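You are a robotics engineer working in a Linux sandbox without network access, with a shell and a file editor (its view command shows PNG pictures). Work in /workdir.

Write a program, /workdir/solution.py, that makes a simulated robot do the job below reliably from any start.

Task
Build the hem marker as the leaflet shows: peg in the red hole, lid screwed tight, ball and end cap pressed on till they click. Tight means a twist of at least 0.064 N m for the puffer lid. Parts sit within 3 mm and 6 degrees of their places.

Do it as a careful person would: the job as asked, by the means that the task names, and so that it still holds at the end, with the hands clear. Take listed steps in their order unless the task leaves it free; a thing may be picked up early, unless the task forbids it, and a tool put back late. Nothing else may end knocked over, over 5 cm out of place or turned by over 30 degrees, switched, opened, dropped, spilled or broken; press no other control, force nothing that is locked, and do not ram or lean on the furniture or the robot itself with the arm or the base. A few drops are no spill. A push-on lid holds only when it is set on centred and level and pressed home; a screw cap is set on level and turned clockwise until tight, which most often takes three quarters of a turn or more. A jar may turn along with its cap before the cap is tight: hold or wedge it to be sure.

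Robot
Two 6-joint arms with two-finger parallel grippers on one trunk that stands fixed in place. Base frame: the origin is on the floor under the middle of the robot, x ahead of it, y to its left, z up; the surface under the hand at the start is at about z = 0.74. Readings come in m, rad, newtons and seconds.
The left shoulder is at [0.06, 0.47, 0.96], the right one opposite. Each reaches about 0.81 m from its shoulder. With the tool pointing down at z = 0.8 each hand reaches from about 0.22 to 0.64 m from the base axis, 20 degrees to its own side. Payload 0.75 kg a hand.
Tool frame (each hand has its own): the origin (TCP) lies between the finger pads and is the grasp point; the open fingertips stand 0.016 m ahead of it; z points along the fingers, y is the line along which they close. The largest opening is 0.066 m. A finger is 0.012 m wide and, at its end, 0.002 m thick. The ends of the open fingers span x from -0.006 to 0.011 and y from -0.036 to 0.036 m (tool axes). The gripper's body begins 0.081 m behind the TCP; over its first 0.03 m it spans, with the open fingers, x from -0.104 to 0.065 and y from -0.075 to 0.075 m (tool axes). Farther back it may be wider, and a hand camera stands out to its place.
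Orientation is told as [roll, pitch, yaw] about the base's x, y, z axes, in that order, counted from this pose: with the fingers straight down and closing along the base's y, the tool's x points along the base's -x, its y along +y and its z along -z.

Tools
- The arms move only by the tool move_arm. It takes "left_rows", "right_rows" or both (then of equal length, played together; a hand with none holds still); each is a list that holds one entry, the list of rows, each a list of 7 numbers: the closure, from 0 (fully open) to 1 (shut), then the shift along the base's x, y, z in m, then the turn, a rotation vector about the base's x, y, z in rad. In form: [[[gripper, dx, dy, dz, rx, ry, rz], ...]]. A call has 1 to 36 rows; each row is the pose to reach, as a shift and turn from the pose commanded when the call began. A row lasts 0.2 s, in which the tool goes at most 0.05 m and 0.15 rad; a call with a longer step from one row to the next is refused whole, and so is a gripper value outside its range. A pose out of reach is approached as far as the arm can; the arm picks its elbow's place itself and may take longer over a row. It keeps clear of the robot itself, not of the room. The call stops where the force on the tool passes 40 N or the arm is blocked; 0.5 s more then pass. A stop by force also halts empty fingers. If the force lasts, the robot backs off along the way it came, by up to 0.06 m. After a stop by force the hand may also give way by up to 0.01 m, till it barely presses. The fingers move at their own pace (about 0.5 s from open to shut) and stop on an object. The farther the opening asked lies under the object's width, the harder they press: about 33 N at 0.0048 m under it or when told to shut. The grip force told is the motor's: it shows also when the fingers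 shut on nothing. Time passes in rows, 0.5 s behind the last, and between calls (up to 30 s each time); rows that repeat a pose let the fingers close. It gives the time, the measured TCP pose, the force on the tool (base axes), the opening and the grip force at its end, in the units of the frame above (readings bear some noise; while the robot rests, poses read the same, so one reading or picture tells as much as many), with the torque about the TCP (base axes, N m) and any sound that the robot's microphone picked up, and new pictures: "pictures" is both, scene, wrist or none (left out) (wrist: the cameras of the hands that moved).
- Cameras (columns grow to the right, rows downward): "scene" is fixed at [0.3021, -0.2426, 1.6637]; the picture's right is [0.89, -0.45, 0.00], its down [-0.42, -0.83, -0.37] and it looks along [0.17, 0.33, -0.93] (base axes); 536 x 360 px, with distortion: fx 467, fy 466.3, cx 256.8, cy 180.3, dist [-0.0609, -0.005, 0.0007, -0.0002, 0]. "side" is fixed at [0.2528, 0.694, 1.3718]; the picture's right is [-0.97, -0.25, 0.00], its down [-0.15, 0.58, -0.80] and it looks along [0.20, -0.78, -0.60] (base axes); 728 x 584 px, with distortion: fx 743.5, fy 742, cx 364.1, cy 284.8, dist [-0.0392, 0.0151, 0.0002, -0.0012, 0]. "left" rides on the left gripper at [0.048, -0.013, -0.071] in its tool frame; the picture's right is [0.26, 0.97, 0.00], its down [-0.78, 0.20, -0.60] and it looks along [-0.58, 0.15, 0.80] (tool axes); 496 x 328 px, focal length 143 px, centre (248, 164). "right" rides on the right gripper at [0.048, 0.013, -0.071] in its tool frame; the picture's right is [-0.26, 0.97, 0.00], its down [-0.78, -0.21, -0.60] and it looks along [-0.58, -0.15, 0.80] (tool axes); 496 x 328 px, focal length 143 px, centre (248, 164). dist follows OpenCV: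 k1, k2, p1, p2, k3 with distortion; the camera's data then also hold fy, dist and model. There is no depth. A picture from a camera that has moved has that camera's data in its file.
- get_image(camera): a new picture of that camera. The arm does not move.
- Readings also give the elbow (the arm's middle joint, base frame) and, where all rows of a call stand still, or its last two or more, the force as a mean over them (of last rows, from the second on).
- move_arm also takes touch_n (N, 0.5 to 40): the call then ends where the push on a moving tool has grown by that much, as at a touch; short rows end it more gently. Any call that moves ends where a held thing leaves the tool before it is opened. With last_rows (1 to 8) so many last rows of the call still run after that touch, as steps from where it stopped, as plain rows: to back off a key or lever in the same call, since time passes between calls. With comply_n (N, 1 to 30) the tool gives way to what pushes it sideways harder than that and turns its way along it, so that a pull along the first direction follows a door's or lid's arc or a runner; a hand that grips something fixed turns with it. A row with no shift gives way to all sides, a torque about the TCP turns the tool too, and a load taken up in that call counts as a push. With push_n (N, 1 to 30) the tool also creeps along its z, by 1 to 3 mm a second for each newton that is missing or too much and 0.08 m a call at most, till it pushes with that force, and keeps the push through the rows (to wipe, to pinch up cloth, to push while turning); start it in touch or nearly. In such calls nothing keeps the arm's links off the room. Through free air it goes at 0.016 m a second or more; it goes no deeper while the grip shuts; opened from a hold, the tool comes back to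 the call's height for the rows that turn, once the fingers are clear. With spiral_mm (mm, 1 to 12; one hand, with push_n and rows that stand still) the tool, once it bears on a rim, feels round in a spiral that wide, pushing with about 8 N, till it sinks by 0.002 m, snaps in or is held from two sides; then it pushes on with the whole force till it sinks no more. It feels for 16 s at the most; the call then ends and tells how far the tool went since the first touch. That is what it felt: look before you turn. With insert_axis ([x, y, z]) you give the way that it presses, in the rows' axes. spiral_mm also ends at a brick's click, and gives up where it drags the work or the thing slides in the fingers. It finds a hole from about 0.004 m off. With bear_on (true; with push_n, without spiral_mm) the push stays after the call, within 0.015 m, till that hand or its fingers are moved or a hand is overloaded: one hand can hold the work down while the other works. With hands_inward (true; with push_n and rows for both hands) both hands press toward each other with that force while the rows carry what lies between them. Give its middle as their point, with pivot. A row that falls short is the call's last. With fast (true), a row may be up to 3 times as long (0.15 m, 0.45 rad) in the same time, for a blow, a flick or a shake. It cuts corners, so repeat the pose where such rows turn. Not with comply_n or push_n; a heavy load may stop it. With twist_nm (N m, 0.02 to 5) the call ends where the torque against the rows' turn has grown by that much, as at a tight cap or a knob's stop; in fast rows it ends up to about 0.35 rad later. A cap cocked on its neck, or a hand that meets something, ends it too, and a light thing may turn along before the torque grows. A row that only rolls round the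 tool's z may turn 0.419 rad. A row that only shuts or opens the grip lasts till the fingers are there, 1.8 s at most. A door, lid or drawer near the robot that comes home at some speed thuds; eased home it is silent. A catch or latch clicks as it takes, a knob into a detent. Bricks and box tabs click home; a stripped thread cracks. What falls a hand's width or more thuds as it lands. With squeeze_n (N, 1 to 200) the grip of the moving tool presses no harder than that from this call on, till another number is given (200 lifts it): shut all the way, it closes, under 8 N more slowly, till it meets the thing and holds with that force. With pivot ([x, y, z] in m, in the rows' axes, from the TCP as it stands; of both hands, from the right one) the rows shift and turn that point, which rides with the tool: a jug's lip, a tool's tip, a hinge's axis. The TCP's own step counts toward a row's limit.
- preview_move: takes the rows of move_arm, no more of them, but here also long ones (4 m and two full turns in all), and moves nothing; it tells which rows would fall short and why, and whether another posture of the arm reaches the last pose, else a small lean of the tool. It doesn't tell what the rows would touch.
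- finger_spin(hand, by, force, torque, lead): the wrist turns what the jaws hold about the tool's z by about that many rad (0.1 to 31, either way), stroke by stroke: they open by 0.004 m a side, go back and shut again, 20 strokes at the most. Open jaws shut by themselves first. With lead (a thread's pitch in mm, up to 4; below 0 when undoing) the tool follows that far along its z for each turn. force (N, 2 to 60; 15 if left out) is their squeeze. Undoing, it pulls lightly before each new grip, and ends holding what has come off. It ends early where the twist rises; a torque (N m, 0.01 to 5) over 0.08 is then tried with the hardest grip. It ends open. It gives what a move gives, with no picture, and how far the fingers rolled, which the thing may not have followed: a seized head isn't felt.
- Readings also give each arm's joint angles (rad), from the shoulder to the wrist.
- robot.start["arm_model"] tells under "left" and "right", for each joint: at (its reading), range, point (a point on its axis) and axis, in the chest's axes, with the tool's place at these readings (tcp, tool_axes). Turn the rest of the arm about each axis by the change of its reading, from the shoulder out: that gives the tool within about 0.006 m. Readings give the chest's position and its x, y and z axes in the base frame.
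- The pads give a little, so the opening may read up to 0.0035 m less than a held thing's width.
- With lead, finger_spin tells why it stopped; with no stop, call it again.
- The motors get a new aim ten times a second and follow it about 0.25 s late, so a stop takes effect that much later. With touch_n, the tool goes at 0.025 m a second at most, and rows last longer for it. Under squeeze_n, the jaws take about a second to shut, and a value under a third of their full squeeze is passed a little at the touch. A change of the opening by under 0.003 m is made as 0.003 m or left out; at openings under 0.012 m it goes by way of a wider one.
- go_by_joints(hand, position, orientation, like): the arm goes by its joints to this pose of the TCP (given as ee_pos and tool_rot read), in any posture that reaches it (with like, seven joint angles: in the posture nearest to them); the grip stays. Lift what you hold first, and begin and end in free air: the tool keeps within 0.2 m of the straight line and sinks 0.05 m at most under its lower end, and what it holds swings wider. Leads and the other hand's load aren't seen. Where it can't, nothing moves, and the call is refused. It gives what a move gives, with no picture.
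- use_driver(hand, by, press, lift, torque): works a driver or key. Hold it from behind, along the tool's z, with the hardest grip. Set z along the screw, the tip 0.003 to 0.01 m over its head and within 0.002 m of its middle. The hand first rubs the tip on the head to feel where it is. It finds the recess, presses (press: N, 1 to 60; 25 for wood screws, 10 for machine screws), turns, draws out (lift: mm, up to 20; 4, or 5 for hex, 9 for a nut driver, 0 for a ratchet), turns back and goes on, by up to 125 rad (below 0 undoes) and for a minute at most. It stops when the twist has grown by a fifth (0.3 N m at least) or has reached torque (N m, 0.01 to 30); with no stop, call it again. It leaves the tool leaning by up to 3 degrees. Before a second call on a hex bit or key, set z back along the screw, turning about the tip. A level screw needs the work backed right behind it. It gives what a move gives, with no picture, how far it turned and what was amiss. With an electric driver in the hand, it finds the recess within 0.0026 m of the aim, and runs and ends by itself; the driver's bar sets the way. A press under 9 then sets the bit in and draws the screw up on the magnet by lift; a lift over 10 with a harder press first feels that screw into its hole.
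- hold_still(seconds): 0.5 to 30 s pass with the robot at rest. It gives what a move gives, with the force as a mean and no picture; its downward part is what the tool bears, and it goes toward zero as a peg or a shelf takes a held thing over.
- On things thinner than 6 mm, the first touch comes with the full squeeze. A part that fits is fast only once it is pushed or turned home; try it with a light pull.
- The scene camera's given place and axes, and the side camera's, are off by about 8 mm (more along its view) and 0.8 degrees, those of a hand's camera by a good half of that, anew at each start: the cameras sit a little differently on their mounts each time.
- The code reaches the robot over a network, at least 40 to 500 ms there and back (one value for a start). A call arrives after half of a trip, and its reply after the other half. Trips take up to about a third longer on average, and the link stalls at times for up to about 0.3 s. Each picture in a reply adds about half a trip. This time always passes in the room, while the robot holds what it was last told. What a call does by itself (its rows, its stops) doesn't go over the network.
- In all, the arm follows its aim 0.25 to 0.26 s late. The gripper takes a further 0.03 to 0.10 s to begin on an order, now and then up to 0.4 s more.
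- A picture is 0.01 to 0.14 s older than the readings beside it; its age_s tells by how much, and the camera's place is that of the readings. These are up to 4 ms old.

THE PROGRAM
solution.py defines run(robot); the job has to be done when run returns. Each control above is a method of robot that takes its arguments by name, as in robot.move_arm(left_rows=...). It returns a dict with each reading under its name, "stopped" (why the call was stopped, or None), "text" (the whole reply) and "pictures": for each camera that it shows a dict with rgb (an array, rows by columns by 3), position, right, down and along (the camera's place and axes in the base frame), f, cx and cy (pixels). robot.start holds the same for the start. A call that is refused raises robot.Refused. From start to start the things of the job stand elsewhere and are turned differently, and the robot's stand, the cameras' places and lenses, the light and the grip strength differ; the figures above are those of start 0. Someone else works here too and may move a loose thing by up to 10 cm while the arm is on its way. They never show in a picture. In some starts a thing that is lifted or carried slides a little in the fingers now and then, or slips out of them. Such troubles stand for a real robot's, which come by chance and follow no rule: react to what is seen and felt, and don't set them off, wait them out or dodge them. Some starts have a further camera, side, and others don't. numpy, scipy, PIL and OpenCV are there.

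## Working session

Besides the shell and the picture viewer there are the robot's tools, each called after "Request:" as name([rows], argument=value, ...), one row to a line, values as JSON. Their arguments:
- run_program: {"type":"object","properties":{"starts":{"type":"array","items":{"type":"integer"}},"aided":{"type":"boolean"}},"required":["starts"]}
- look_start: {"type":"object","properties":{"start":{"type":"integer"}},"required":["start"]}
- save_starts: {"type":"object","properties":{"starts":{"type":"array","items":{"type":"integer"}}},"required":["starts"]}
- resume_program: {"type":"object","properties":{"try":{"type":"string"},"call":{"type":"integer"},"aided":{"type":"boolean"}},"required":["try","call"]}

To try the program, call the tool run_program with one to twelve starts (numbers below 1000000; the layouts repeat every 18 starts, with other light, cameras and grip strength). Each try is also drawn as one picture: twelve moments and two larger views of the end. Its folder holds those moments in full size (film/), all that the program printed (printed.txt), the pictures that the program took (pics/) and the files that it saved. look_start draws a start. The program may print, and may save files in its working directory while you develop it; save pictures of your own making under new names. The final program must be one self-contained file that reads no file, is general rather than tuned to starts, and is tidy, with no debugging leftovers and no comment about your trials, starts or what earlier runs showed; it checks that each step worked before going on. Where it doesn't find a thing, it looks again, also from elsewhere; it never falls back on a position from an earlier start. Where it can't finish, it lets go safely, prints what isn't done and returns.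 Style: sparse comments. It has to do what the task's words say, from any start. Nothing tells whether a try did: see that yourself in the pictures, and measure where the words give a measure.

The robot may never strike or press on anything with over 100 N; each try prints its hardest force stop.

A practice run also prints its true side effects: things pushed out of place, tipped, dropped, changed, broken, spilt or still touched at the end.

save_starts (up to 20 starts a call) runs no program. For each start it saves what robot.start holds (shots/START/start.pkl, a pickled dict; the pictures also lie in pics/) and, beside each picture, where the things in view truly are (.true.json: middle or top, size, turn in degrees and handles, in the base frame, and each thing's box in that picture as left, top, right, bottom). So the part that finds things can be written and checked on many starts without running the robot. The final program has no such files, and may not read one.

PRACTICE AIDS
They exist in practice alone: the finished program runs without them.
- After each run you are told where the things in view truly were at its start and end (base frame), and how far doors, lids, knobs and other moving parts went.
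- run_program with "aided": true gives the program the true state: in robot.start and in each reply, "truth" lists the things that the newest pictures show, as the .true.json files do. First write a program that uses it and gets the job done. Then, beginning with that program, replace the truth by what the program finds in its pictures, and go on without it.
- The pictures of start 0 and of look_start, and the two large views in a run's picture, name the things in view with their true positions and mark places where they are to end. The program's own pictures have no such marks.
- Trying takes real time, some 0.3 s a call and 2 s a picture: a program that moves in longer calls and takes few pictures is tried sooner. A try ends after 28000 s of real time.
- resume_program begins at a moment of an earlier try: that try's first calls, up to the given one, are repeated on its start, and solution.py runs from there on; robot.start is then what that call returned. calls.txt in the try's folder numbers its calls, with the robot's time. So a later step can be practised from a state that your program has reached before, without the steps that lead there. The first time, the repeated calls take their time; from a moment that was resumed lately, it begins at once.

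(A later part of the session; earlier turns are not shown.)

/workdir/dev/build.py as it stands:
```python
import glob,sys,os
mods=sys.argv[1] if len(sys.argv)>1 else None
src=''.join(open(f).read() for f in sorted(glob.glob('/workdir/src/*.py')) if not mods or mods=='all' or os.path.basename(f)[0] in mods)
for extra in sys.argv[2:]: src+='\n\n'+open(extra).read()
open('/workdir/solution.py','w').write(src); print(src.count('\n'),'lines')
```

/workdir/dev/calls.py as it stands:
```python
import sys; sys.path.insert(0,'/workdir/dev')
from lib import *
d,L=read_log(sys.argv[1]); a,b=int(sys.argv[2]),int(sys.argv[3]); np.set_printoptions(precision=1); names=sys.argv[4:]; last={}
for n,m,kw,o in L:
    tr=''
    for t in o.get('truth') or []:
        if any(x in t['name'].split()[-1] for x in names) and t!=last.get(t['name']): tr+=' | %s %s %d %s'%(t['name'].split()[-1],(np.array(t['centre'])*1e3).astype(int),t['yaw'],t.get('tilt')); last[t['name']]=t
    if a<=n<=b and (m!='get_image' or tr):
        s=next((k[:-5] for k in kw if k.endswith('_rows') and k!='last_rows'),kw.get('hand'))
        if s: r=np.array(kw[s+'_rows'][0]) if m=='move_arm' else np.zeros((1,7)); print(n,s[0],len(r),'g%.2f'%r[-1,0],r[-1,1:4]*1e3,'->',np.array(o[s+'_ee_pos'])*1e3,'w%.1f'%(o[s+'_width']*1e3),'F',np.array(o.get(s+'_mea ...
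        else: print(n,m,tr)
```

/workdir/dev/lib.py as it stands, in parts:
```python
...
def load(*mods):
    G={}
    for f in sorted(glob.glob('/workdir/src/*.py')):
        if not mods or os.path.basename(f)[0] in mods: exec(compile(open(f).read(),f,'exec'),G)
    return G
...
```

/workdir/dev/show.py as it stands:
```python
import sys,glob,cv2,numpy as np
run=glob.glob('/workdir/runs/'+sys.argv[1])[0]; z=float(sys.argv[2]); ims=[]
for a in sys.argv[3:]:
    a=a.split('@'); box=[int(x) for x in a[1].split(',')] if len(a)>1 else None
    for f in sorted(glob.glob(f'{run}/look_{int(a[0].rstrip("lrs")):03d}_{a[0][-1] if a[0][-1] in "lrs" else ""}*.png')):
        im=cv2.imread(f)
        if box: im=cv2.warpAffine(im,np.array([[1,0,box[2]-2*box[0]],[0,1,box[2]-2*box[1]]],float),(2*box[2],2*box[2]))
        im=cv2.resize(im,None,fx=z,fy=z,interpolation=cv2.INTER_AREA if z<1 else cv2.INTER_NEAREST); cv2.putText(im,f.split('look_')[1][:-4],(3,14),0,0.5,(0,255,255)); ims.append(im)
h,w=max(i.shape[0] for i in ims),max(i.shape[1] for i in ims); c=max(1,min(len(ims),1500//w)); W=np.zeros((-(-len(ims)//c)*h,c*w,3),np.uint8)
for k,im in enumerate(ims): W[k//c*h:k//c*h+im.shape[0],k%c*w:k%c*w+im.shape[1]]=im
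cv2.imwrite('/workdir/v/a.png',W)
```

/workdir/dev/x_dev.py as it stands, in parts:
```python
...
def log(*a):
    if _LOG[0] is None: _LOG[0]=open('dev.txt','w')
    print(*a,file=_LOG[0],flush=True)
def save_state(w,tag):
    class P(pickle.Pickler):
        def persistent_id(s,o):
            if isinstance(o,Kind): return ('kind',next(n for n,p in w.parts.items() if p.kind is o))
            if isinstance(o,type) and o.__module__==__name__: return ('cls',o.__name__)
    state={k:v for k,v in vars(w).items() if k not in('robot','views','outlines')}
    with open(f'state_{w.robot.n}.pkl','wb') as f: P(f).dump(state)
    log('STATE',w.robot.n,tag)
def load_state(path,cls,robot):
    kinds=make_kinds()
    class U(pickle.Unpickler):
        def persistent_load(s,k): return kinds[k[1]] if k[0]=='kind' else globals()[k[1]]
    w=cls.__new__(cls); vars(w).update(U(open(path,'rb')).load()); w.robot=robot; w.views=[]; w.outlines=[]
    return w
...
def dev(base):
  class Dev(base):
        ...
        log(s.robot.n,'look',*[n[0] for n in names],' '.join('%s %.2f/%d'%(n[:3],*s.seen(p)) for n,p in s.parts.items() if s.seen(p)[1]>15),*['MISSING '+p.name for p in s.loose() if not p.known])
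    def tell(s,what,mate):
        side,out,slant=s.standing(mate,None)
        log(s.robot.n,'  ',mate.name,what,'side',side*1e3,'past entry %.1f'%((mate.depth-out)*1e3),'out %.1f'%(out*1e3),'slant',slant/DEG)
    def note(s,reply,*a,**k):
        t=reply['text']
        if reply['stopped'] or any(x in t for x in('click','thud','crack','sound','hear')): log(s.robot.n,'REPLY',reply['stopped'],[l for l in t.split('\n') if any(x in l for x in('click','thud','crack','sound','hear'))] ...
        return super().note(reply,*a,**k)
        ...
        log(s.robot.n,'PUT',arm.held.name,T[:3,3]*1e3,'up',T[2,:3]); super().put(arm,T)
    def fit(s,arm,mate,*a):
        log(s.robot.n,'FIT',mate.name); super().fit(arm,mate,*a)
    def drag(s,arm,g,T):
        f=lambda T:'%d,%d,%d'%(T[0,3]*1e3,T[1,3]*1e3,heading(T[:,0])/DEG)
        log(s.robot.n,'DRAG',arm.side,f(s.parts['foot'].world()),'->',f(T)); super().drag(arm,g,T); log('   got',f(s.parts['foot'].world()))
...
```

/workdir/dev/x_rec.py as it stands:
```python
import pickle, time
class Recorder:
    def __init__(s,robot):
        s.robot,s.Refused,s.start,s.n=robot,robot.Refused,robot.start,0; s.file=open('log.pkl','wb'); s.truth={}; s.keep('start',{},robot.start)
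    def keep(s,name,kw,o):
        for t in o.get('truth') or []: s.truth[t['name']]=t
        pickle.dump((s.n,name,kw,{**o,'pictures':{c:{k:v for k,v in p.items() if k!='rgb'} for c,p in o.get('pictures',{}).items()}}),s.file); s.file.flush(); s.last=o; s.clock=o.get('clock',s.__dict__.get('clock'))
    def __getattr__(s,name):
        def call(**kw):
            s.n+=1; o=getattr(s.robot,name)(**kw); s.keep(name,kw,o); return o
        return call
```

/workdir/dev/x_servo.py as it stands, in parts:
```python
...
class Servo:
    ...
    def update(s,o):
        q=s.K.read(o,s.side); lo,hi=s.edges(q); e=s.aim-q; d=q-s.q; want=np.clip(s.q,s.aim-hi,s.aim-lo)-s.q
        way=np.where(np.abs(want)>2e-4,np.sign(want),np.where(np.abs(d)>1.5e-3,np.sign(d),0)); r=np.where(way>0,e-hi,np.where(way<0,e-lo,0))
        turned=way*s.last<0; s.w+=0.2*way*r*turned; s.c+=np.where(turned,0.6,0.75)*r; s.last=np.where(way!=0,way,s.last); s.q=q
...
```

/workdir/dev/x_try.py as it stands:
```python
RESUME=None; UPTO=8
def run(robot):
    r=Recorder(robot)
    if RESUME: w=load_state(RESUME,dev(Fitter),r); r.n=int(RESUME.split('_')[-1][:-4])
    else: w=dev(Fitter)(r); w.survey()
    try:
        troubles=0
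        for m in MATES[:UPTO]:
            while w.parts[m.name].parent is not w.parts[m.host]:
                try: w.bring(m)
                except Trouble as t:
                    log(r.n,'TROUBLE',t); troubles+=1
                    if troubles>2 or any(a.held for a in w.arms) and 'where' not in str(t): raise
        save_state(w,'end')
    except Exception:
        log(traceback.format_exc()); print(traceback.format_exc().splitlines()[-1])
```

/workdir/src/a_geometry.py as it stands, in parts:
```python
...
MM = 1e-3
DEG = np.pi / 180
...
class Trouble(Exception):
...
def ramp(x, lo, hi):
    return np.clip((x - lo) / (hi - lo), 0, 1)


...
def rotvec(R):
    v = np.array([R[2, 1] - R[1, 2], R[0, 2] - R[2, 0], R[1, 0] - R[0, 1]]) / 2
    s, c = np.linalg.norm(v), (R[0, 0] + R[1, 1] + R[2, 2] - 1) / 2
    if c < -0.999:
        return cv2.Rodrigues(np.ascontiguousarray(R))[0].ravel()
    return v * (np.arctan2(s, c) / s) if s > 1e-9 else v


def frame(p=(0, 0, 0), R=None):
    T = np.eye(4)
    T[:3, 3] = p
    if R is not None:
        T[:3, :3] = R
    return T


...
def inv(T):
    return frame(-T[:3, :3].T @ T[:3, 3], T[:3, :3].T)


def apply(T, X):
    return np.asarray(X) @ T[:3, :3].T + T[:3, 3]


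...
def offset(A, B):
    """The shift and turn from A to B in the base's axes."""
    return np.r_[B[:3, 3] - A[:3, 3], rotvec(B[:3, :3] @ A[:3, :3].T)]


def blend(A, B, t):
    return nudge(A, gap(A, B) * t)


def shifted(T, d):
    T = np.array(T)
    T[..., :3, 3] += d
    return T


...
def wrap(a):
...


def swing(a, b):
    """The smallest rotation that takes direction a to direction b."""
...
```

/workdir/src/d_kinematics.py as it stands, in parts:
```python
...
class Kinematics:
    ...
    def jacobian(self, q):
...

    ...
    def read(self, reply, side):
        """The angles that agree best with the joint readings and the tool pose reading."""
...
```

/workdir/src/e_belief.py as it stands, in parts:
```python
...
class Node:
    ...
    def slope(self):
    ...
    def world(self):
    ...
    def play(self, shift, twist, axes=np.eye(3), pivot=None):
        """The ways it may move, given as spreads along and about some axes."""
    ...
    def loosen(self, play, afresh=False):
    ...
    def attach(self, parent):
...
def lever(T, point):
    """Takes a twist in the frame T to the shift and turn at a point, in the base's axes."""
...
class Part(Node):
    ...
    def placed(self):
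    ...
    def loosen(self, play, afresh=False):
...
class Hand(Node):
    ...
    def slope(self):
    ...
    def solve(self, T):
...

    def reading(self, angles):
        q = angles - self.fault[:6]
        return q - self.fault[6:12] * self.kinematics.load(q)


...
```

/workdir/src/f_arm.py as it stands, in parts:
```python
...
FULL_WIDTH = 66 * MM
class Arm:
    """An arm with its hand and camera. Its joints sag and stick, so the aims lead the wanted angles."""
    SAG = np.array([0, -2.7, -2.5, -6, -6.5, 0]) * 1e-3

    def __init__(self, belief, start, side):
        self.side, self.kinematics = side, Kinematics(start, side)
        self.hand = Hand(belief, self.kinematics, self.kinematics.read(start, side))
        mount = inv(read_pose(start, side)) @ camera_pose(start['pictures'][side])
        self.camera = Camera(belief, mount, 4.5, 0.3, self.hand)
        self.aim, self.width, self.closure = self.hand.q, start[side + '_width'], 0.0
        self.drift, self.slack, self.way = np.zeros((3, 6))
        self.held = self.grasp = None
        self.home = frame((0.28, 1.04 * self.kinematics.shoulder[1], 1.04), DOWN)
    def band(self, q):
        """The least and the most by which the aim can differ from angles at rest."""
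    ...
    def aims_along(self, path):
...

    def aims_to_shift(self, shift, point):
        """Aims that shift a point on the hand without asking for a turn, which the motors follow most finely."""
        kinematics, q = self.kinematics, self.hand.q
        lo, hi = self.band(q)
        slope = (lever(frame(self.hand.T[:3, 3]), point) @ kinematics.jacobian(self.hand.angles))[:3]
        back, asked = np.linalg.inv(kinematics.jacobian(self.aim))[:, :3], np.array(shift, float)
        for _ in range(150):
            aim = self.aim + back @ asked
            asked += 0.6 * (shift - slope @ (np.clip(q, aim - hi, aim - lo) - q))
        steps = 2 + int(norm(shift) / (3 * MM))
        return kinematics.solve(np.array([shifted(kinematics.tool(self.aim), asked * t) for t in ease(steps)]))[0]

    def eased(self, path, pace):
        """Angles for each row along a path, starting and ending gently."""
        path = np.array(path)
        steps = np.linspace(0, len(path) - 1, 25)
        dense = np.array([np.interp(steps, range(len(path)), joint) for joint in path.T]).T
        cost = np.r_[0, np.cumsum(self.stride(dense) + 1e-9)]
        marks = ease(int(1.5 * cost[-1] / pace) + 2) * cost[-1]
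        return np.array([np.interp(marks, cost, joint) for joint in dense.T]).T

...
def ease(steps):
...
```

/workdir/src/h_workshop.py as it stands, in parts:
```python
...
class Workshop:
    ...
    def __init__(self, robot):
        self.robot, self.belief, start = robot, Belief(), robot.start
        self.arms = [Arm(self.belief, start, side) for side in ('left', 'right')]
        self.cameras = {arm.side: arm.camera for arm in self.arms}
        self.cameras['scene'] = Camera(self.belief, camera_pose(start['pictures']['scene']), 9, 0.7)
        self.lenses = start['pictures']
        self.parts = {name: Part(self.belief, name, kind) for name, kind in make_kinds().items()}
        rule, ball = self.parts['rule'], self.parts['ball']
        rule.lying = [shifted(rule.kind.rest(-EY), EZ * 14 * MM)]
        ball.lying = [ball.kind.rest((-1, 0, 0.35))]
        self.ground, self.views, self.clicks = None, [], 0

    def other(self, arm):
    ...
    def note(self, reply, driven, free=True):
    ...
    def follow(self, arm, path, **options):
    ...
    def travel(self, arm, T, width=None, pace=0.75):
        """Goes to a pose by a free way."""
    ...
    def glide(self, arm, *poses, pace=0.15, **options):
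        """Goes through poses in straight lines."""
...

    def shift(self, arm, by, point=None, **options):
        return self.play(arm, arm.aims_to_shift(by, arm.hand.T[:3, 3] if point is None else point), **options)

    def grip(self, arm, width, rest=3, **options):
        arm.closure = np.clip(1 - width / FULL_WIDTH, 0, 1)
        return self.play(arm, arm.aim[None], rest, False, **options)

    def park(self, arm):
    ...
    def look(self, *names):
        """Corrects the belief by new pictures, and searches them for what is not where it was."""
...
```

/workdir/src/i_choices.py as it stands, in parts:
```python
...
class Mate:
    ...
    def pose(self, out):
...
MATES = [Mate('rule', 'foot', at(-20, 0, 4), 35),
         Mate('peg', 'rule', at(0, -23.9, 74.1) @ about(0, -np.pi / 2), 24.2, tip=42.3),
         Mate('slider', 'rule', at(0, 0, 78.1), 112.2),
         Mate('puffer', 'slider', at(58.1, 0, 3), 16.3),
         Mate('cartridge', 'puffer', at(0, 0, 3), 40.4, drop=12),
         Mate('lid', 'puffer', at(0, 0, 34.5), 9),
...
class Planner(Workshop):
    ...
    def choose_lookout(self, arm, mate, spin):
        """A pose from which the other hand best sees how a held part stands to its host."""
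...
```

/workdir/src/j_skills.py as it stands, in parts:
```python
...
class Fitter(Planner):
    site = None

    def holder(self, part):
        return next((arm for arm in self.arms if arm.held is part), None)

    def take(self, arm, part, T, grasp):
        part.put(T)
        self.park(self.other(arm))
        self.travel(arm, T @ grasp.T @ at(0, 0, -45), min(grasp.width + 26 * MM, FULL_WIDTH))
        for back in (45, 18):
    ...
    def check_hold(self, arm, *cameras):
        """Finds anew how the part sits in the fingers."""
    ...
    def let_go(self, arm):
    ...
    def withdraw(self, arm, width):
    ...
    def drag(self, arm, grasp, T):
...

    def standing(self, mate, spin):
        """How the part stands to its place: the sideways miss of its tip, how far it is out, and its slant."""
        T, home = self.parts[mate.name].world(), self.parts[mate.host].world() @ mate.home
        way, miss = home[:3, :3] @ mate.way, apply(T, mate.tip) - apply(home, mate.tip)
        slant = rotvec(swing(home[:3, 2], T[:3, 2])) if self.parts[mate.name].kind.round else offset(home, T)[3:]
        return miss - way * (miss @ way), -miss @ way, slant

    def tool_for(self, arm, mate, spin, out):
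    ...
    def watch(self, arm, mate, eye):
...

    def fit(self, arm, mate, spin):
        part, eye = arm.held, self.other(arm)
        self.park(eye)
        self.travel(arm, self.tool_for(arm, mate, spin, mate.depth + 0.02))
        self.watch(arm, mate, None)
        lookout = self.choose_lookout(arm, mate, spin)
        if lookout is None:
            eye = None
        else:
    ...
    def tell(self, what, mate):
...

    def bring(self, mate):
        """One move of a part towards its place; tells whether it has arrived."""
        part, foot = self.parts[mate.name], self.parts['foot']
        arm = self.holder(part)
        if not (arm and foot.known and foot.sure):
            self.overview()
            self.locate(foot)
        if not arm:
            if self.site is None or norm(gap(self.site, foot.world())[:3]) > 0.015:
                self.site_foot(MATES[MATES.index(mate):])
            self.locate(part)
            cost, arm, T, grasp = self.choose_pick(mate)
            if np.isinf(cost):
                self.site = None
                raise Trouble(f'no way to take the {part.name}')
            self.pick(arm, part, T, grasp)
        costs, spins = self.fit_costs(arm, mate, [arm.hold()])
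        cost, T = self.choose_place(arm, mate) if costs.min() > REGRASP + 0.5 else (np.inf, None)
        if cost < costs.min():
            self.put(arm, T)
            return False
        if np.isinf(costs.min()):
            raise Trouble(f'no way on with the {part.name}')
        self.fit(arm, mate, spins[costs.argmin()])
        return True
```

```bash
cd /workdir; python3 - <<'E'
import re
p='src/f_arm.py'; s=open(p).read()
s=s.replace("""    SAG = np.array([0, -2.7, -2.5, -6, -6.5, 0]) * 1e-3
""","""    SAG = np.array([0, -2.7, -2.5, -6, -6.5, 0]) * 1e-3
    GIVE = np.array([7, 7, 7, 18, 19, 40]) * 1e-3
""")
s=s.replace("""    def eased(self""","""    def slope(self, point):
        return lever(frame(self.hand.T[:3, 3]), point) @ self.kinematics.jacobian(self.hand.angles)

    def lead(self, force, point):
        \"\"\"By how much the aims must lead for the hand to push with a force at a point.\"\"\"
        return self.GIVE * (force @ self.slope(point)[:3])

    def sway(self, point):
        \"\"\"The angles per shift of a point on the hand, sparing the joints that stick most.\"\"\"
        lo, hi = self.band(self.hand.q)
        J = self.slope(point) * np.r_[1, 1, 1, [0.04] * 3][:, None]
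        return np.linalg.solve(J.T @ J + np.diag(2 * (hi - lo)) ** 2, J[:3].T)

    def eased(self""")
open(p,'w').write(s)
p='src/j_skills.py'; s=open(p).read()
s=s.replace("""    def fit(self, arm, mate, spin):""","""    def feed(self, arm, mate, spin, out, radius=0.0, force=0.0, rows=32, wrist=True):
        \"\"\"Brings the held part to a depth on its line, its tip circling and pushing as told.\"\"\"
        axes, tip = (self.parts[mate.host].world() @ mate.home)[:3, :3], apply(arm.held.world(), mate.tip)
        t = np.arange(1, rows + 1) / rows
        goal = arm.hand.angles + wrap(arm.hand.solve(self.tool_for(arm, mate, spin, out))[0] - arm.hand.angles)
        path = arm.hand.angles + np.outer(ramp(t, 0, 4 / rows), goal - arm.hand.angles)
        phase = np.arange(rows) * 0.8 + self.rng.uniform(0, 7)
        circle = radius * np.sin(np.pi * t)[:, None] * np.c_[np.cos(phase), np.sin(phase)] @ axes[:, :2].T
        aims = arm.aims_along(path + circle @ (arm.sway(tip) if wrist else np.linalg.inv(arm.slope(tip))[:, :3]).T)
        lead = arm.lead(force * axes @ mate.way, tip)
        return self.play(arm, aims + np.outer(ramp(np.arange(len(aims)), 2, 6), lead), free=False)

    def fit(self, arm, mate, spin):""")
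s=s.replace("    site = None\n","    site, rng = None, np.random.default_rng(0)\n")
open(p,'w').write(s)
E
cat > dev/x_exp.py <<'E'
RESUME='/workdir/runs/015_start13/state_144.pkl'
class Exp(dev(Fitter)):
    def enter(s,arm,mate,spin,eye):
        s.args=(arm,mate,spin,eye); save_state(s,'enter')
        for trial in range(6):
            s.glide(arm,s.tool_for(arm,mate,spin,mate.depth+3*MM),free=False); s.watch(arm,mate,eye)
            s.glide(arm,s.tool_for(arm,mate,spin,mate.depth+1.5*MM)); s.tell('START %d'%trial,mate)
            for k in range(4):
                s.feed(arm,mate,spin,min(mate.depth,s.standing(mate,spin)[1]),1.8*MM,2.0,wrist=trial%2==0); s.tell('rub F%s'%arm.force,mate)
                if s.standing(mate,spin)[1]<mate.depth-3*MM: break
            s.watch(arm,mate,eye); s.tell('seen',mate)
        raise Trouble('end')
def run(robot):
    r=Recorder(robot); w=load_state(RESUME,Exp,r); r.n=int(RESUME.split('_')[-1][:-4])
    try: w.enter(*w.args) if hasattr(w,'args') else w.bring(MATES[1])
    except Exception:
        log(traceback.format_exc()); print(traceback.format_exc().splitlines()[-1])
E
python3 dev/build.py all dev/x_rec.py dev/x_dev.py dev/x_exp.py
```

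```text
1991 lines
```

Request:
resume_program(try="015_start13", call=144, aided=true)

```text
start 13: the program ran to its end; ended at 408 s after 64 calls; force stops 0; side effects: marker peg is still touched; picture: runs/016_start13/film.png
truly, at the start (base frame, m): marker foot middle [0.466, -0.092, 0.76], turned -85.0 degrees; marker rule middle [0.335, -0.069, 0.76], turned 173.0 degrees; height peg middle [0.355, 0.159, 0.761], turned -46.0 degrees; marker slider middle [0.462, 0.184, 0.761], turned 11.0 degrees; chalk puffer middle [0.371, -0.216, 0.762], turned -51.0 degrees; chalk cartridge middle [0.511, -0.244, 0.762], turned 162.0 degrees; puffer lid middle [0.454, -0.213, 0.754], turned -93.0 degrees; puffer ball middle [0.376, -0.305, 0.759], turned 130.0 degrees; end cap middle [0.393, 0.017, 0.748], turned 40.0 degrees; rule rest middle [0.336, -0.065, 0.747], turned -97.0 degrees; hem marker leaflet middle [0.648, 0.052, 0.873], turned -90.0 degrees; largest tulle tier middle [0.48, -0.46, 0.796], turned 90.0 degrees; neck ruff middle [0.295, -0.445, 0.745], turned 90.0 degrees; model bodice middle [0.284, -0.545, 0.78], turned -90.0 degrees
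truly, at the end (base frame, m): marker foot middle [0.466, -0.092, 0.76], turned -85.0 degrees; marker rule middle [0.464, -0.071, 0.846], turned -86.0 degrees; height peg middle [0.44, -0.074, 0.822], turned -83.0 degrees; marker slider middle [0.462, 0.184, 0.761], turned 11.0 degrees; chalk puffer middle [0.371, -0.216, 0.762], turned -51.0 degrees; chalk cartridge middle [0.511, -0.244, 0.762], turned 162.0 degrees; puffer lid middle [0.454, -0.213, 0.754], turned -93.0 degrees; puffer ball middle [0.376, -0.305, 0.759], turned 130.0 degrees; end cap middle [0.393, 0.017, 0.748], turned 40.0 degrees; rule rest middle [0.336, -0.065, 0.747], turned -97.0 degrees; hem marker leaflet middle [0.648, 0.052, 0.873], turned -90.0 degrees; neck ruff middle [0.295, -0.445, 0.745], turned 90.0 degrees; largest tulle tier middle [0.48, -0.46, 0.796], turned 90.0 degrees
<run_path>.Trouble: end
```

```bash
cd /workdir; grep -v ' look ' runs/016_start13/dev.txt | cut -c1-200 | head -70
```

```text
STATE 144 peg
146 PICK peg left z [ 0.   0.1 -1. ] at [377.7 200.4 747.8] t 275 cpu 2
154 held [-0.4 -0.   0.5 -0.1 -0.4 -0.7] width 14.6
154 FIT peg
STATE 166 enter
170    peg START 0 side [-0.   0.1 -0. ] past entry -0.1 out 24.3 slant [ 0.  -0.2 -0.1]
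171    peg rub F[-1.2  1.3  1.1] side [-0.2  1.8  1.4] past entry 4.3 out 19.9 slant [-0.   0.4  1. ]
173    peg seen side [-0.1  0.8  1. ] past entry 3.8 out 20.4 slant [ 0.  -0.1  0.5]
177    peg START 1 side [-0.   0.1 -0.1] past entry -2.3 out 26.5 slant [ 0.  -0.   0.1]
178    peg rub F[ 4.1 -4.2 -4.8] side [-0.3  2.8  1.4] past entry 6.0 out 18.2 slant [-0.   0.3  0.8]
180    peg seen side [-0.2  1.6  0.8] past entry 6.5 out 17.7 slant [-0.2  1.5 -0.7]
184    peg START 2 side [-0.1  0.8 -1.6] past entry -0.9 out 25.1 slant [-0.   0.2  0. ]
185    peg rub F[ 1.9 -2.6  1.2] side [-0.2  1.9  0.6] past entry 5.2 out 19.0 slant [-0.   0.3  1. ]
187    peg seen side [-0.1  1.2  0.1] past entry 5.5 out 18.7 slant [-0.2  1.5 -0.5]
191    peg START 3 side [-0.1  0.5  0.7] past entry -0.3 out 24.5 slant [-0.   0.3  0.2]
192    peg rub F[ 1.7 -1.6  1.5] side [-0.2  2.   1. ] past entry 4.8 out 19.4 slant [ 0.  -0.2  0.7]
194    peg seen side [-0.1  0.9  0.8] past entry 4.9 out 19.3 slant [-0.   0.1 -0.4]
198    peg START 4 side [-0.1  0.6 -0.7] past entry -1.8 out 26.0 slant [-0.   0.2  0.1]
199    peg rub F[-0.2  1.2  1.3] side [-0.2  1.6 -0.1] past entry 5.5 out 18.7 slant [ 0.  -0.1  0.6]
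201    peg seen side [-0.1  0.5 -0.5] past entry 6.0 out 18.2 slant [-0.   0.1 -1.2]
205    peg START 5 side [-0.1  0.9 -1.4] past entry 0.1 out 24.1 slant [-0.   0.   0.5]
206    peg rub F[ 0.9 -1.6  1.1] side [-0.1  0.9  1.5] past entry 3.0 out 21.2 slant [ 0.  -0.2  0.2]
208    peg seen side [-0.   0.5  1.4] past entry 3.2 out 21.0 slant [ 0.1 -0.7  0.7]
Traceback (most recent call last):
  File "solution.py", line 1989, in run
    try: w.enter(*w.args) if hasattr(w,'args') else w.bring(MATES[1])
                                                    ~~~~~~~^^^^^^^^^^
  File "solution.py", line 1971, in bring
    save_state(s,mate.name); return super().bring(mate)
                                    ~~~~~~~~~~~~~^^^^^^
  File "solution.py", line 1900, in bring
    self.fit(arm, mate, spins[costs.argmin()])
    ~~~~~~~~^^^^^^^^^^^^^^^^^^^^^^^^^^^^^^^^^^
  File "solution.py", line 1966, in fit
    log(s.robot.n,'FIT',mate.name); super().fit(arm,mate,*a)
                                    ~~~~~~~~~~~^^^^^^^^^^^^^
  File "solution.py", line 1826, in fit
    self.enter(arm, mate, spin, eye)
    ~~~~~~~~~~^^^^^^^^^^^^^^^^^^^^^^
  File "solution.py", line 1986, in enter
    raise Trouble('end')
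<run_path>.Trouble: end
```

```bash
cd /workdir
python3 - <<'E'
import re
p='src/f_arm.py'; s=open(p).read()
a=s.index("    def aims_to_shift"); b=s.index("    def slope(self, point)")
s=s[:a]+s[b:]
open(p,'w').write(s)
p='src/h_workshop.py'; s=open(p).read()
a=s.index("    def shift(self"); b=s.index("    def grip(self")
s=s[:a]+s[b:]
open(p,'w').write(s)
p='src/j_skills.py'; s=open(p).read()
a=s.index("    def standing(self"); b=s.index("    def bring(self")
s=s[:a]+s[b:]
s=s.replace("self.fit(arm, mate, spins[costs.argmin()])","Fitting(self, arm, mate, spins[costs.argmin()]).carry_out()")
s=s.replace("    site, rng = None, np.random.default_rng(0)\n","    site = None\n")
open(p,'w').write(s)
E
cat > src/k_fitting.py <<'E'


# ---------------------------------------------------------------- fitting

class Fitting:
    """Puts a held part into its place while the other hand watches."""

    def __init__(self, shop, arm, mate, spin):
        self.shop, self.arm, self.mate, self.spin = shop, arm, mate, spin
        self.part, self.host, self.eyes = shop.parts[mate.name], shop.parts[mate.host], []

    def way(self):
        return (self.host.world() @ self.mate.home)[:3, :3] @ self.mate.way

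    def tip(self):
        return apply(self.part.world(), self.mate.tip)

    def out(self):
        return (apply(self.host.world() @ self.mate.home, self.mate.tip) - self.tip()) @ self.way()

    def tool(self, out):
        return self.host.world() @ self.mate.pose(out) @ self.spin @ inv(self.part.T)

    def watch(self):
        self.host.loosen(self.host.play(0.3, 0.2, pivot=self.tip()))
        self.shop.check_hold(self.arm, *self.eyes)
        if not (self.host.placed() and self.shop.parts['foot'].sure):
            raise Trouble(f'the {self.host.name} is not where it was')

    def feed(self, out, radius=0.0, force=0.0, rows=32):
        """Brings the part to a depth on its line, its tip circling and pushing as told."""
        arm, hand, now, k = self.arm, self.arm.hand, self.out(), np.arange(1, rows + 1)
        poses = [shifted(blend(hand.T, self.tool(now), onto), self.way() * (now - out) * along) for onto, along in zip(ramp(k, 0, 4), ease(rows))]
        phase = 0.8 * k + self.shop.rng.uniform(0, 2 * np.pi)
        circle = np.c_[np.cos(phase), np.sin(phase)] @ self.part.world()[:3, :2].T * radius * np.sin(np.pi * k / rows)[:, None]
        aims = arm.aims_along(hand.follow(poses) + circle @ arm.sway(self.tip()).T)
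        lead = np.outer(ramp(np.r_[0, k], 2, 6), arm.lead(force * self.way(), self.tip()))
        self.shop.play(arm, aims + lead, free=False)

    def approach(self):
        shop, arm, depth, eye = self.shop, self.arm, self.mate.depth, self.shop.other(self.arm)
        shop.park(eye)
        shop.travel(arm, self.tool(depth + 0.02))
        self.watch()
        lookout = shop.choose_lookout(arm, self.mate, self.spin)
        if lookout is not None:
            shop.travel(eye, lookout, FULL_WIDTH)
            self.eyes = [eye.side]
            self.watch()

    def enter(self):
        depth = self.mate.depth
        for _ in range(4):
            self.shop.glide(self.arm, self.tool(depth + 4 * MM), free=False)
            self.watch()
            self.shop.glide(self.arm, self.tool(depth + 1 * MM), free=False)
            for radius in (1.6, 2.2, 3.0):
                self.feed(min(depth, self.out()), radius * MM, 2.0)
                if self.out() < depth - 2.5 * MM:
                    break
            self.watch()
            if self.out() < depth - 2.5 * MM:
                return
        raise Trouble(f'the {self.part.name} does not go in')

    def sink(self):
        goal, stalls = self.mate.drop, 0
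        while self.out() > goal + 1.5 * MM and stalls < 3:
            before = self.out()
            self.feed(max(goal, before - 0.025), (0.6 + 0.5 * stalls) * MM, 1.0 + stalls, 20)
            self.watch()
            stalls += self.out() > before - 1.5 * MM
        return stalls < 3

    def press(self):
        clicks = self.shop.clicks
        for force in (6, 10, 14, 18, 22, 26, 30):
            self.feed(self.out(), 0, force, 8)
            if self.shop.clicks > clicks:
                break
        self.feed(self.out(), 0, 1, 6)
        self.watch()

    def release(self):
        shop, part = self.shop, self.part
        shop.let_go(self.arm)
        shop.withdraw(self.arm, self.arm.grasp.width + 9 * MM)
        part.attach(self.host)
        part.T = self.mate.home @ self.spin
        part.loosen(part.play((0.3, 0.3, 3), 0.7, part.world()[:3, :3]), afresh=True)
        shop.look(self.arm.side, *self.eyes)

    def carry_out(self):
        self.approach()
        self.enter()
        self.sink()
        if self.part.name in ('ball', 'cap'):
            self.press()
        self.release()
E
python3 - <<'E'
p='/workdir/src/e_belief.py'; s=open(p).read()
s=s.replace("""    def reading(self, angles):""","""    def follow(self, poses):
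        return np.unwrap(np.vstack([self.angles, self.solve(np.array(poses))[0]]), axis=0)[1:]

    def reading(self, angles):""")
open(p,'w').write(s)
p='/workdir/src/h_workshop.py'; s=open(p).read()
s=s.replace("self.ground, self.views, self.clicks = None, [], 0","self.ground, self.views, self.clicks, self.rng = None, [], 0, np.random.default_rng(0)")
open(p,'w').write(s)
p='/workdir/dev/x_dev.py'; s=open(p).read()
a=s.index("    def tell(s,what,mate)"); b=s.index("    def note(s,reply")
s=s[:a]+s[b:]
a=s.index("    def fit(s,arm,mate"); b=s.index("    def drag(s,arm")
s=s[:a]+s[b:]
s=s.replace("    w=cls.__new__(cls); vars(w).update(U(open(path,'rb')).load());","    w=cls.__new__(cls); w.rng=np.random.default_rng(0); vars(w).update(U(open(path,'rb')).load());")
s+='''
class Fitting(Fitting):
    def tell(s,what):
        T,home=s.part.world(),s.host.world()@s.mate.home; miss=s.tip()-apply(home,s.mate.tip); side=home[:3,:3].T@(miss+s.way()*s.out())
        slant=rotvec(swing(home[:3,2],T[:3,2])) if s.part.kind.round else offset(home,T)[3:]
        log(s.shop.robot.n,'  ',s.mate.name,what,'side',side[:2]*1e3,'past %.1f'%((s.mate.depth-s.out())*1e3),'out %.1f'%(s.out()*1e3),'slant',slant/DEG)
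    def watch(s): super().watch(); s.tell('seen')
    def feed(s,out,radius=0.0,force=0.0,*a,**k):
        super().feed(out,radius,force,*a,**k); s.tell('feed(%.1f r%.1f f%.1f) F%s'%(out*1e3,radius*1e3,force,s.arm.force.round()))
    def release(s): super().release(); s.tell('free')
    def carry_out(s):
        log(s.shop.robot.n,'FIT',s.mate.name,s.arm.side,'tool z',s.tool(0)[:3,2]); super().carry_out()
'''
open(p,'w').write(s)
E
sed -i "s#^RESUME=.*;#RESUME='/workdir/runs/015_start13/state_144.pkl';#; s/UPTO=8/UPTO=6/" dev/x_try.py; python3 dev/build.py all dev/x_rec.py dev/x_dev.py dev/x_try.py
```

```text
1985 lines
```

Request:
resume_program(try="015_start13", call=144, aided=true)

```text
start 13: the program ran to its end; ended at 793 s after 207 calls; force stops 0; side effects: none; picture: runs/017_start13/film.png
truly, at the start (base frame, m): marker foot middle [0.466, -0.092, 0.76], turned -85.0 degrees; marker rule middle [0.335, -0.069, 0.76], turned 173.0 degrees; height peg middle [0.355, 0.159, 0.761], turned -46.0 degrees; marker slider middle [0.462, 0.184, 0.761], turned 11.0 degrees; chalk puffer middle [0.371, -0.216, 0.762], turned -51.0 degrees; chalk cartridge middle [0.511, -0.244, 0.762], turned 162.0 degrees; puffer lid middle [0.454, -0.213, 0.754], turned -93.0 degrees; puffer ball middle [0.376, -0.305, 0.759], turned 130.0 degrees; end cap middle [0.393, 0.017, 0.748], turned 40.0 degrees; rule rest middle [0.336, -0.065, 0.747], turned -97.0 degrees; hem marker leaflet middle [0.648, 0.052, 0.873], turned -90.0 degrees; largest tulle tier middle [0.48, -0.46, 0.796], turned 90.0 degrees; neck ruff middle [0.295, -0.445, 0.745], turned 90.0 degrees; model bodice middle [0.284, -0.545, 0.78], turned -90.0 degrees
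truly, at the end (base frame, m): marker foot middle [0.466, -0.092, 0.76], turned -85.0 degrees; marker rule middle [0.464, -0.073, 0.845], turned -85.0 degrees; height peg middle [0.457, -0.074, 0.819], turned -81.0 degrees; marker slider middle [0.467, -0.105, 0.842], turned -85.0 degrees; chalk puffer middle [0.47, -0.142, 0.845], turned -86.0 degrees; chalk cartridge middle [0.469, -0.133, 0.853], turned 105.0 degrees; puffer lid middle [0.474, -0.132, 0.879], turned -39.0 degrees; puffer ball middle [0.376, -0.305, 0.759], turned 130.0 degrees; end cap middle [0.393, 0.017, 0.748], turned 40.0 degrees; rule rest middle [0.336, -0.065, 0.747], turned -97.0 degrees; hem marker leaflet middle [0.648, 0.052, 0.873], turned -90.0 degrees; largest tulle tier middle [0.48, -0.46, 0.796], turned 90.0 degrees; neck ruff middle [0.295, -0.445, 0.745], turned 90.0 degrees
```

```bash
cd /workdir; grep -v ' look ' runs/017_start13/dev.txt | cut -c1-170 | head -130
```

```text
STATE 144 peg
146 PICK peg left z [ 0.   0.1 -1. ] at [377.7 200.4 747.8] t 275 cpu 2
154 held [-0.5 -0.  -0.4  0.   0.3  0.4] width 14.6
154 FIT peg left tool z [ 0.2 -0.9 -0.3]
158    peg seen side [-0.9  1.1] past -20.8 out 45.0 slant [ 0.1 -0.7  1.4]
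163    peg seen side [0.3 1.3] past -21.2 out 45.4 slant [ 0.1 -0.8  1.2]
166    peg seen side [0.7 1.2] past -4.5 out 28.7 slant [-0.   0.4 -0.6]
168    peg feed(24.2 r1.6 f2.0) F[ 4. -6. -4.] side [-2.2 -1. ] past 3.5 out 20.7 slant [-0.   0.2  0.7]
170    peg seen side [-1.5 -0.8] past 3.7 out 20.5 slant [-0.   0.1  0.3]
171    peg feed(0.0 r0.6 f1.0) F[-4.  2.  3.] side [-0.7  0.1] past 24.5 out -0.3 slant [ 0.  -0.   0.4]
173    peg seen side [-1.3 -0.1] past 24.0 out 0.2 slant [ 0.  -0.4  1.6]
177    peg free side [0.7 0.1] past 22.5 out 1.7 slant [ 0.  -0.2 -0.4]
STATE 177 slider
183 PICK slider left z [ 0.8  0.2 -0.5] at [430.7 182.1 740. ] t 379 cpu 7
191 held [-0.1  0.   0.7  0.3  0.5  0.4] width 18.9
191 FIT slider left tool z [ 0.1 -0.9 -0.5]
194    slider seen side [-3.7  0.8] past -15.3 out 127.5 slant [ 0.8  0.3 -0.2]
198    slider seen side [-3.1  0.6] past -16.2 out 128.4 slant [ 0.4  0.2 -0.6]
201    slider seen side [0.3 1.2] past -2.1 out 114.3 slant [ 0.  -0.4 -0.3]
203    slider feed(112.2 r1.6 f2.0) F[-1.  1.  1.] side [-2.1 -0.7] past 13.0 out 99.2 slant [ 1.   0.3 -0.5]
205    slider seen side [-1.  -0.7] past 12.8 out 99.4 slant [ 0.9  0.3 -1. ]
206    slider feed(74.4 r0.6 f1.0) F[ 1. -2.  2.] side [-0.  -0.1] past 46.3 out 65.9 slant [ 0.5 -0.1  0.1]
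208    slider seen side [-0.3 -0.1] past 46.5 out 65.7 slant [ 1.  -0.1  0.2]
209    slider feed(40.7 r0.6 f1.0) F[ 1. -0.  1.] side [-0.9 -1.5] past 78.0 out 34.2 slant [ 0.4  0.3 -0.4]
211    slider seen side [-0.2 -0.7] past 78.3 out 33.9 slant [ 0.5  0.7 -0.5]
212    slider feed(8.9 r0.6 f1.0) F[ 1. -3.  1.] side [-0.  -0.5] past 109.7 out 2.5 slant [ 0.6  0.1 -0.3]
214    slider seen side [ 0.1 -0.6] past 109.5 out 2.7 slant [ 1.   0.2 -0.5]
215    slider feed(0.0 r0.6 f1.0) F[-1.  2.  3.] side [1.8 0.7] past 112.4 out -0.2 slant [-0.1 -0.4 -0.2]
217    slider seen side [0.8 0.1] past 112.3 out -0.1 slant [-0.8 -1.  -0.1]
221    slider free side [ 0.  -0.1] past 112.2 out 0.0 slant [ 1.   0.4 -0.2]
STATE 221 puffer
225 PICK puffer right z [-0.1  0.2 -1. ] at [ 368.4 -206.1  740.1] t 485 cpu 13
233 held [ 0.2  0.2  1.   0.3 -0.1  0.3] width 28.8
233 FIT puffer right tool z [-0.   0.2 -1. ]
235    puffer seen side [-2.6 -0.1] past -18.2 out 34.5 slant [ 1.4 -0.1  0. ]
239    puffer seen side [-3.1  0.8] past -16.3 out 32.6 slant [ 2.6 -0.1  0. ]
242    puffer seen side [1.  1.6] past -1.6 out 17.9 slant [-0.4 -0.4  0.1]
244    puffer feed(16.3 r1.6 f2.0) F[ 3.  2. -4.] side [ 1.1 -3.6] past 5.2 out 11.1 slant [-0.1  0.9 -0.1]
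246    puffer seen side [ 0.4 -1.5] past 6.0 out 10.3 slant [0.3 1.6 0.1]
247    puffer feed(0.0 r0.6 f1.0) F[-2. -1.  6.] side [-0.2 -0.2] past 16.7 out -0.4 slant [ 0.5 -0.2  0. ]
249    puffer seen side [-0.7 -0.4] past 16.4 out -0.1 slant [ 0.5 -0.1  0.2]
253    puffer free side [-0.2 -0. ] past 15.9 out 0.4 slant [ 0.9 -0.2 -0. ]
STATE 253 cartridge
257 PICK cartridge right z [ 0.  0. -1.] at [ 516.8 -239.7  740. ] t 558 cpu 17
265 held [ 0.8 -0.1  0.6 -1.1 -0.5 -0.2] width 12.8
265 FIT cartridge right tool z [ 0.  0. -1.]
267    cartridge seen side [-2.4 -2.4] past -20.9 out 61.3 slant [0.2 0.2 0. ]
271    cartridge seen side [-4.2 -1.5] past -22.4 out 62.8 slant [-0.1 -0.3 -0. ]
274    cartridge seen side [1.4 0.1] past 4.1 out 36.3 slant [-0.7 -0.1  0. ]
276    cartridge feed(38.0 r1.6 f2.0) F[-7. -5.  0.] side [2.5 0.2] past 14.0 out 26.4 slant [-0.7  0.4  0. ]
278    cartridge seen side [1.7 0.5] past 14.3 out 26.1 slant [-1.   0.7  0. ]
279    cartridge feed(12.0 r0.6 f1.0) F[ 1. -2.  8.] side [1.7 0.2] past 34.7 out 5.7 slant [-0.2  0.2  0. ]
281    cartridge seen side [ 1.8 -0.2] past 34.1 out 6.3 slant [-0.5  0.2  0. ]
285    cartridge free side [ 0.1 -0.1] past 35.6 out 4.8 slant [ 0.2 -0.3 -0. ]
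STATE 285 lid
289 PICK lid right z [ 0.2  0.1 -1. ] at [ 459.5 -209.5  740.1] t 631 cpu 22
297 held [ 1.3 -0.1  0.5 -0.2 -0.7  0.2] width 29.0
297 FIT lid right tool z [-0.   0.3 -1. ]
299    lid seen side [-0.6 -1.7] past -23.8 out 32.8 slant [-0.1 -0.2 -0. ]
303    lid seen side [-1.8 -1.8] past -21.8 out 30.8 slant [-0.4 -0.2 -0. ]
306    lid seen side [1.9 0.3] past -1.5 out 10.5 slant [-0.6 -0.4 -0. ]
308    lid feed(9.0 r1.6 f2.0) F[-2. -1.  5.] side [0.7 2. ] past 1.8 out 7.2 slant [-0.  -0.1 -0. ]
309    lid feed(7.2 r2.2 f2.0) F[-6. -4.  4.] side [1.5 1.2] past 2.0 out 7.0 slant [-0. -0. -0.]
310    lid feed(7.0 r3.0 f2.0) F[-5. -5.  6.] side [0.7 1.9] past 2.3 out 6.7 slant [-0.2 -0.3 -0. ]
312    lid seen side [0.3 0.6] past 1.8 out 7.2 slant [ 0.1 -0.6 -0. ]
315    lid seen side [ 1.9 -0.5] past -0.9 out 9.9 slant [-0.6  0.2  0. ]
317    lid feed(9.0 r1.6 f2.0) F[5. 4. 1.] side [ 2.5 -0.2] past 1.3 out 7.7 slant [-0.3  0.4  0. ]
318    lid feed(7.7 r2.2 f2.0) F[-4. -4.  5.] side [2.  1.1] past 2.3 out 6.7 slant [-0.1 -0.3 -0. ]
319    lid feed(6.7 r3.0 f2.0) F[-6. -4.  5.] side [1.9 1.3] past 2.5 out 6.5 slant [0.  0.1 0. ]
321    lid seen side [2. 1.] past 1.6 out 7.4 slant [-0.  0.  0.]
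324    lid seen side [1.4 1.6] past -4.7 out 13.7 slant [ 1.  0. -0.]
326    lid feed(8.6 r1.6 f2.0) F[5. 4. 2.] side [ 2.3 -0.4] past 0.9 out 8.1 slant [-0.2  0.1  0. ]
327    lid feed(8.1 r2.2 f2.0) F[-4. -4.  6.] side [1.5 1.1] past 1.3 out 7.7 slant [-0.2 -0.2 -0. ]
328    lid feed(7.7 r3.0 f2.0) F[6. 2. 3.] side [0.9 0.8] past 0.9 out 8.1 slant [-0.   0.2  0. ]
330    lid seen side [1.5 0.3] past 1.2 out 7.8 slant [-0.7 -0.3  0. ]
333    lid seen side [1.  0.4] past -2.7 out 11.7 slant [ 0.1 -0.1 -0. ]
335    lid feed(9.0 r1.6 f2.0) F[-4. -2.  5.] side [1.2 1.5] past 1.5 out 7.5 slant [ 0.  -0.2 -0. ]
336    lid feed(7.5 r2.2 f2.0) F[-1. -1.  5.] side [1.1 2.6] past 2.8 out 6.2 slant [ 0.1 -0.3 -0. ]
338    lid seen side [0.3 1.7] past 3.1 out 5.9 slant [-0.4 -0.3 -0. ]
339    lid feed(0.0 r0.6 f1.0) F[ 0. -2. 12.] side [1.5 2.8] past 4.3 out 4.7 slant [ 0.7 -0.4 -0. ]
341    lid seen side [0.7 2.1] past 3.5 out 5.5 slant [ 0.3 -0.3 -0. ]
342    lid feed(0.0 r1.1 f2.0) F[-3. -5. 11.] side [0.4 2.7] past 3.7 out 5.3 slant [ 0.6 -0.6 -0. ]
344    lid seen side [0.2 2.1] past 3.2 out 5.8 slant [ 0.3 -0.4 -0. ]
345    lid feed(0.0 r1.6 f3.0) F[-6. -5. 12.] side [0.5 2.8] past 3.1 out 5.9 slant [ 0.5 -0.4 -0. ]
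347    lid seen side [0.4 2.2] past 3.3 out 5.7 slant [ 0.1 -0.3 -0. ]
351    lid free side [-0.5  0.6] past 1.7 out 7.3 slant [-0.6  0.4  0. ]
STATE 351 end
```

```bash
cd /workdir; python3 dev/show.py 017_start13 0.75 347 351; python3 dev/calls.py 017_start13 120 210 lid cartridge | cut -c1-200 | tail -50; cat runs/017_start13/calls.txt | tail -3
```

```text
145 l 23 g0.55 [-119.3  254.8  253.3] -> [ 282.9  488.5 1039.6] w29.4 F [ 3. -0.  1.]  
147 l 31 g0.37 [  99.6 -306.3 -233.3] -> [379.3 190.  802.8] w41.4 F [-3.  3.  1.]  
149 l 6 g0.37 [ -1.1   8.3 -28.8] -> [379.6 192.  777.8] w41.4 F [ 0. -1.  2.]  
151 l 8 g0.55 [ -0.8   1.5 -18.4] -> [377.9 193.7 760. ] w29.4 F [ 0. -1.  2.]  
152 l 4 g1.00 [0. 0. 0.] -> [377.9 193.9 759.8] w14.6 F [-1. -0.  3.]  
153 l 7 g1.00 [ 4.3 -4.9 41.9] -> [376.9 194.5 788.9] w14.6 F [-0. -1. -3.]  
155 l 33 g1.00 [ -73.1 -142.8  -17.3] -> [309.9  52.5 780.9] w14.6 F [-3.  3.  2.]  
156 l 22 g1.00 [  39.4 -105.4   34.2] -> [350.  -53.  811.6] w14.6 F [-3.  3.  2.]  
157 l 20 g1.00 [ 37.4 -14.2   3.4] -> [386.9 -67.4 812.2] w14.6 F [-2.  3.  2.]  
159 r 31 g0.00 [138.6 106.8 -61.8] -> [ 410.6 -387.5  972.5] w65.9 F [-4. -4. -1.]  
160 r 29 g0.00 [ -27.6  283.3 -103.7] -> [ 385.7 -108.5  870.3] w65.9 F [-1. -3.  2.]  
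161 r 3 g0.00 [-1.1  1.8 -0.9] -> [ 384.6 -106.2  868.6] w65.9 F [-1. -3.  1.]  
164 l 9 g1.00 [21.7  4.4  1.7] -> [404.  -66.7 812.8] w14.6 F [-4.  4.  2.]  
167 l 4 g1.00 [ 5.9 -1.8 15.9] -> [407.3 -66.5 814.6] w14.6 F [-0. -1. -3.]  
168 l 34 g1.00 [ 4.   4.6 -2. ] -> [411.6 -64.2 814.8] w14.6 F [ 4. -6. -4.]  
171 l 22 g1.00 [ 21.3   1.6 -12.5] -> [432.9 -63.2 813.8] w14.6 F [-4.  2.  3.]  
174 l 4 g0.63 [0. 0. 0.] -> [435.6 -62.6 814.2] w24.6 F [-4.  3.  2.]  
175 l 9 g0.63 [-8.6 40.  19.9] -> [427.  -22.8 823. ] w24.6 F [ 4. -5. -4.]  
178 l 30 g0.63 [-39.9 231.4 163.9] -> [ 393.5  204.3 1002.4] w24.6 F [ 4. -2. -1.]  
179 l 23 g0.63 [-110.2  284.2   32.8] -> [ 282.5  490.1 1041.4] w24.6 F [ 3. -1.  1.]  
180 r 31 g0.00 [  29.9 -280.1  101.3] -> [ 417.  -376.8  968.4] w65.9 F [ 4.  4. -0.]  
181 r 27 g0.00 [-138.5 -112.8   62.4] -> [ 278.2 -491.4 1036.2] w65.9 F [3. 0. 2.]  
182 r 5 g0.00 [-3.5  0.   1.6] -> [ 275.5 -491.6 1037.8] w65.9 F [ 3. -0.  2.]  
184 l 31 g0.32 [  94.2 -339.7 -246.9] -> [374.8 156.6 793.6] w45.6 F [0. 2. 3.]  
186 l 7 g0.32 [ 27.    8.4 -14.1] -> [399.5 163.  778. ] w45.6 F [-3.  3.  3.]  
188 l 8 g0.50 [15.5  2.5 -8.3] -> [415.3 165.9 769.8] w33.6 F [-2.  2.  3.]  
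189 l 4 g1.00 [0. 0. 0.] -> [416.4 164.8 769.8] w18.9 F [-2.  3.  2.]   | slider [463 184 761] 11 0
190 l 7 g1.00 [-1.2 -2.8 38.6] -> [416.7 164.4 800.3] w18.9 F [ 2. -4. -5.]   | slider [463 184 791] 11 1
192 l 36 g1.00 [  34.6 -142.   291.1] -> [ 450.7   15.6 1074. ] w18.9 F [ 2. -2. -1.]   | slider [ 457  -12 1055] -80 11
193 l 16 g1.00 [   8.4  -89.4 -104.7] -> [460.8 -67.2 984.6] w18.9 F [-5.  6.  0.]   | slider [467 -99 972] -86 0
195 r 35 g0.00 [151.3  79.9 -86.8] -> [ 420.3 -416.3  949.2] w65.9 F [-4. -2.  0.]   | slider [ 467 -100  973] -86 0
196 r 24 g0.00 [-17.  323.7 -50.5] -> [408.8 -94.8 896.6] w65.9 F [-2. -4.  3.]  
199 l 6 g1.00 [ -2.   -2.4 -19.3] -> [460.8 -72.  971.3] w18.9 F [ 1. -1.  3.]   | slider [ 468 -104  959] -86 1
201 get_image  | slider [ 468 -104  959] -85 1
202 l 4 g1.00 [-0.8  0.2 17.2] -> [461.  -72.1 970.9] w18.9 F [ 7. -6. -0.]   | slider [ 468 -104  959] -85 0
203 l 34 g1.00 [  3.4   4.1 -30.4] -> [459.3 -70.5 956. ] w18.9 F [-1.  1.  1.]   | slider [ 466 -102  943] -86 1
206 l 22 g1.00 [ -3.3  -2.9 -34.1] -> [459.6 -70.7 921.7] w18.9 F [ 1. -2.  2.]   | slider [ 467 -103  910] -85 1
209 l 22 g1.00 [  3.5   4.1 -34.6] -> [458.1 -69.4 889. ] w18.9 F [ 1. -0.  1.]   | slider [ 466 -102  879] -85 0
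349 792.1 s move_arm
350 792.3 s get_image
351 792.6 s get_image
```

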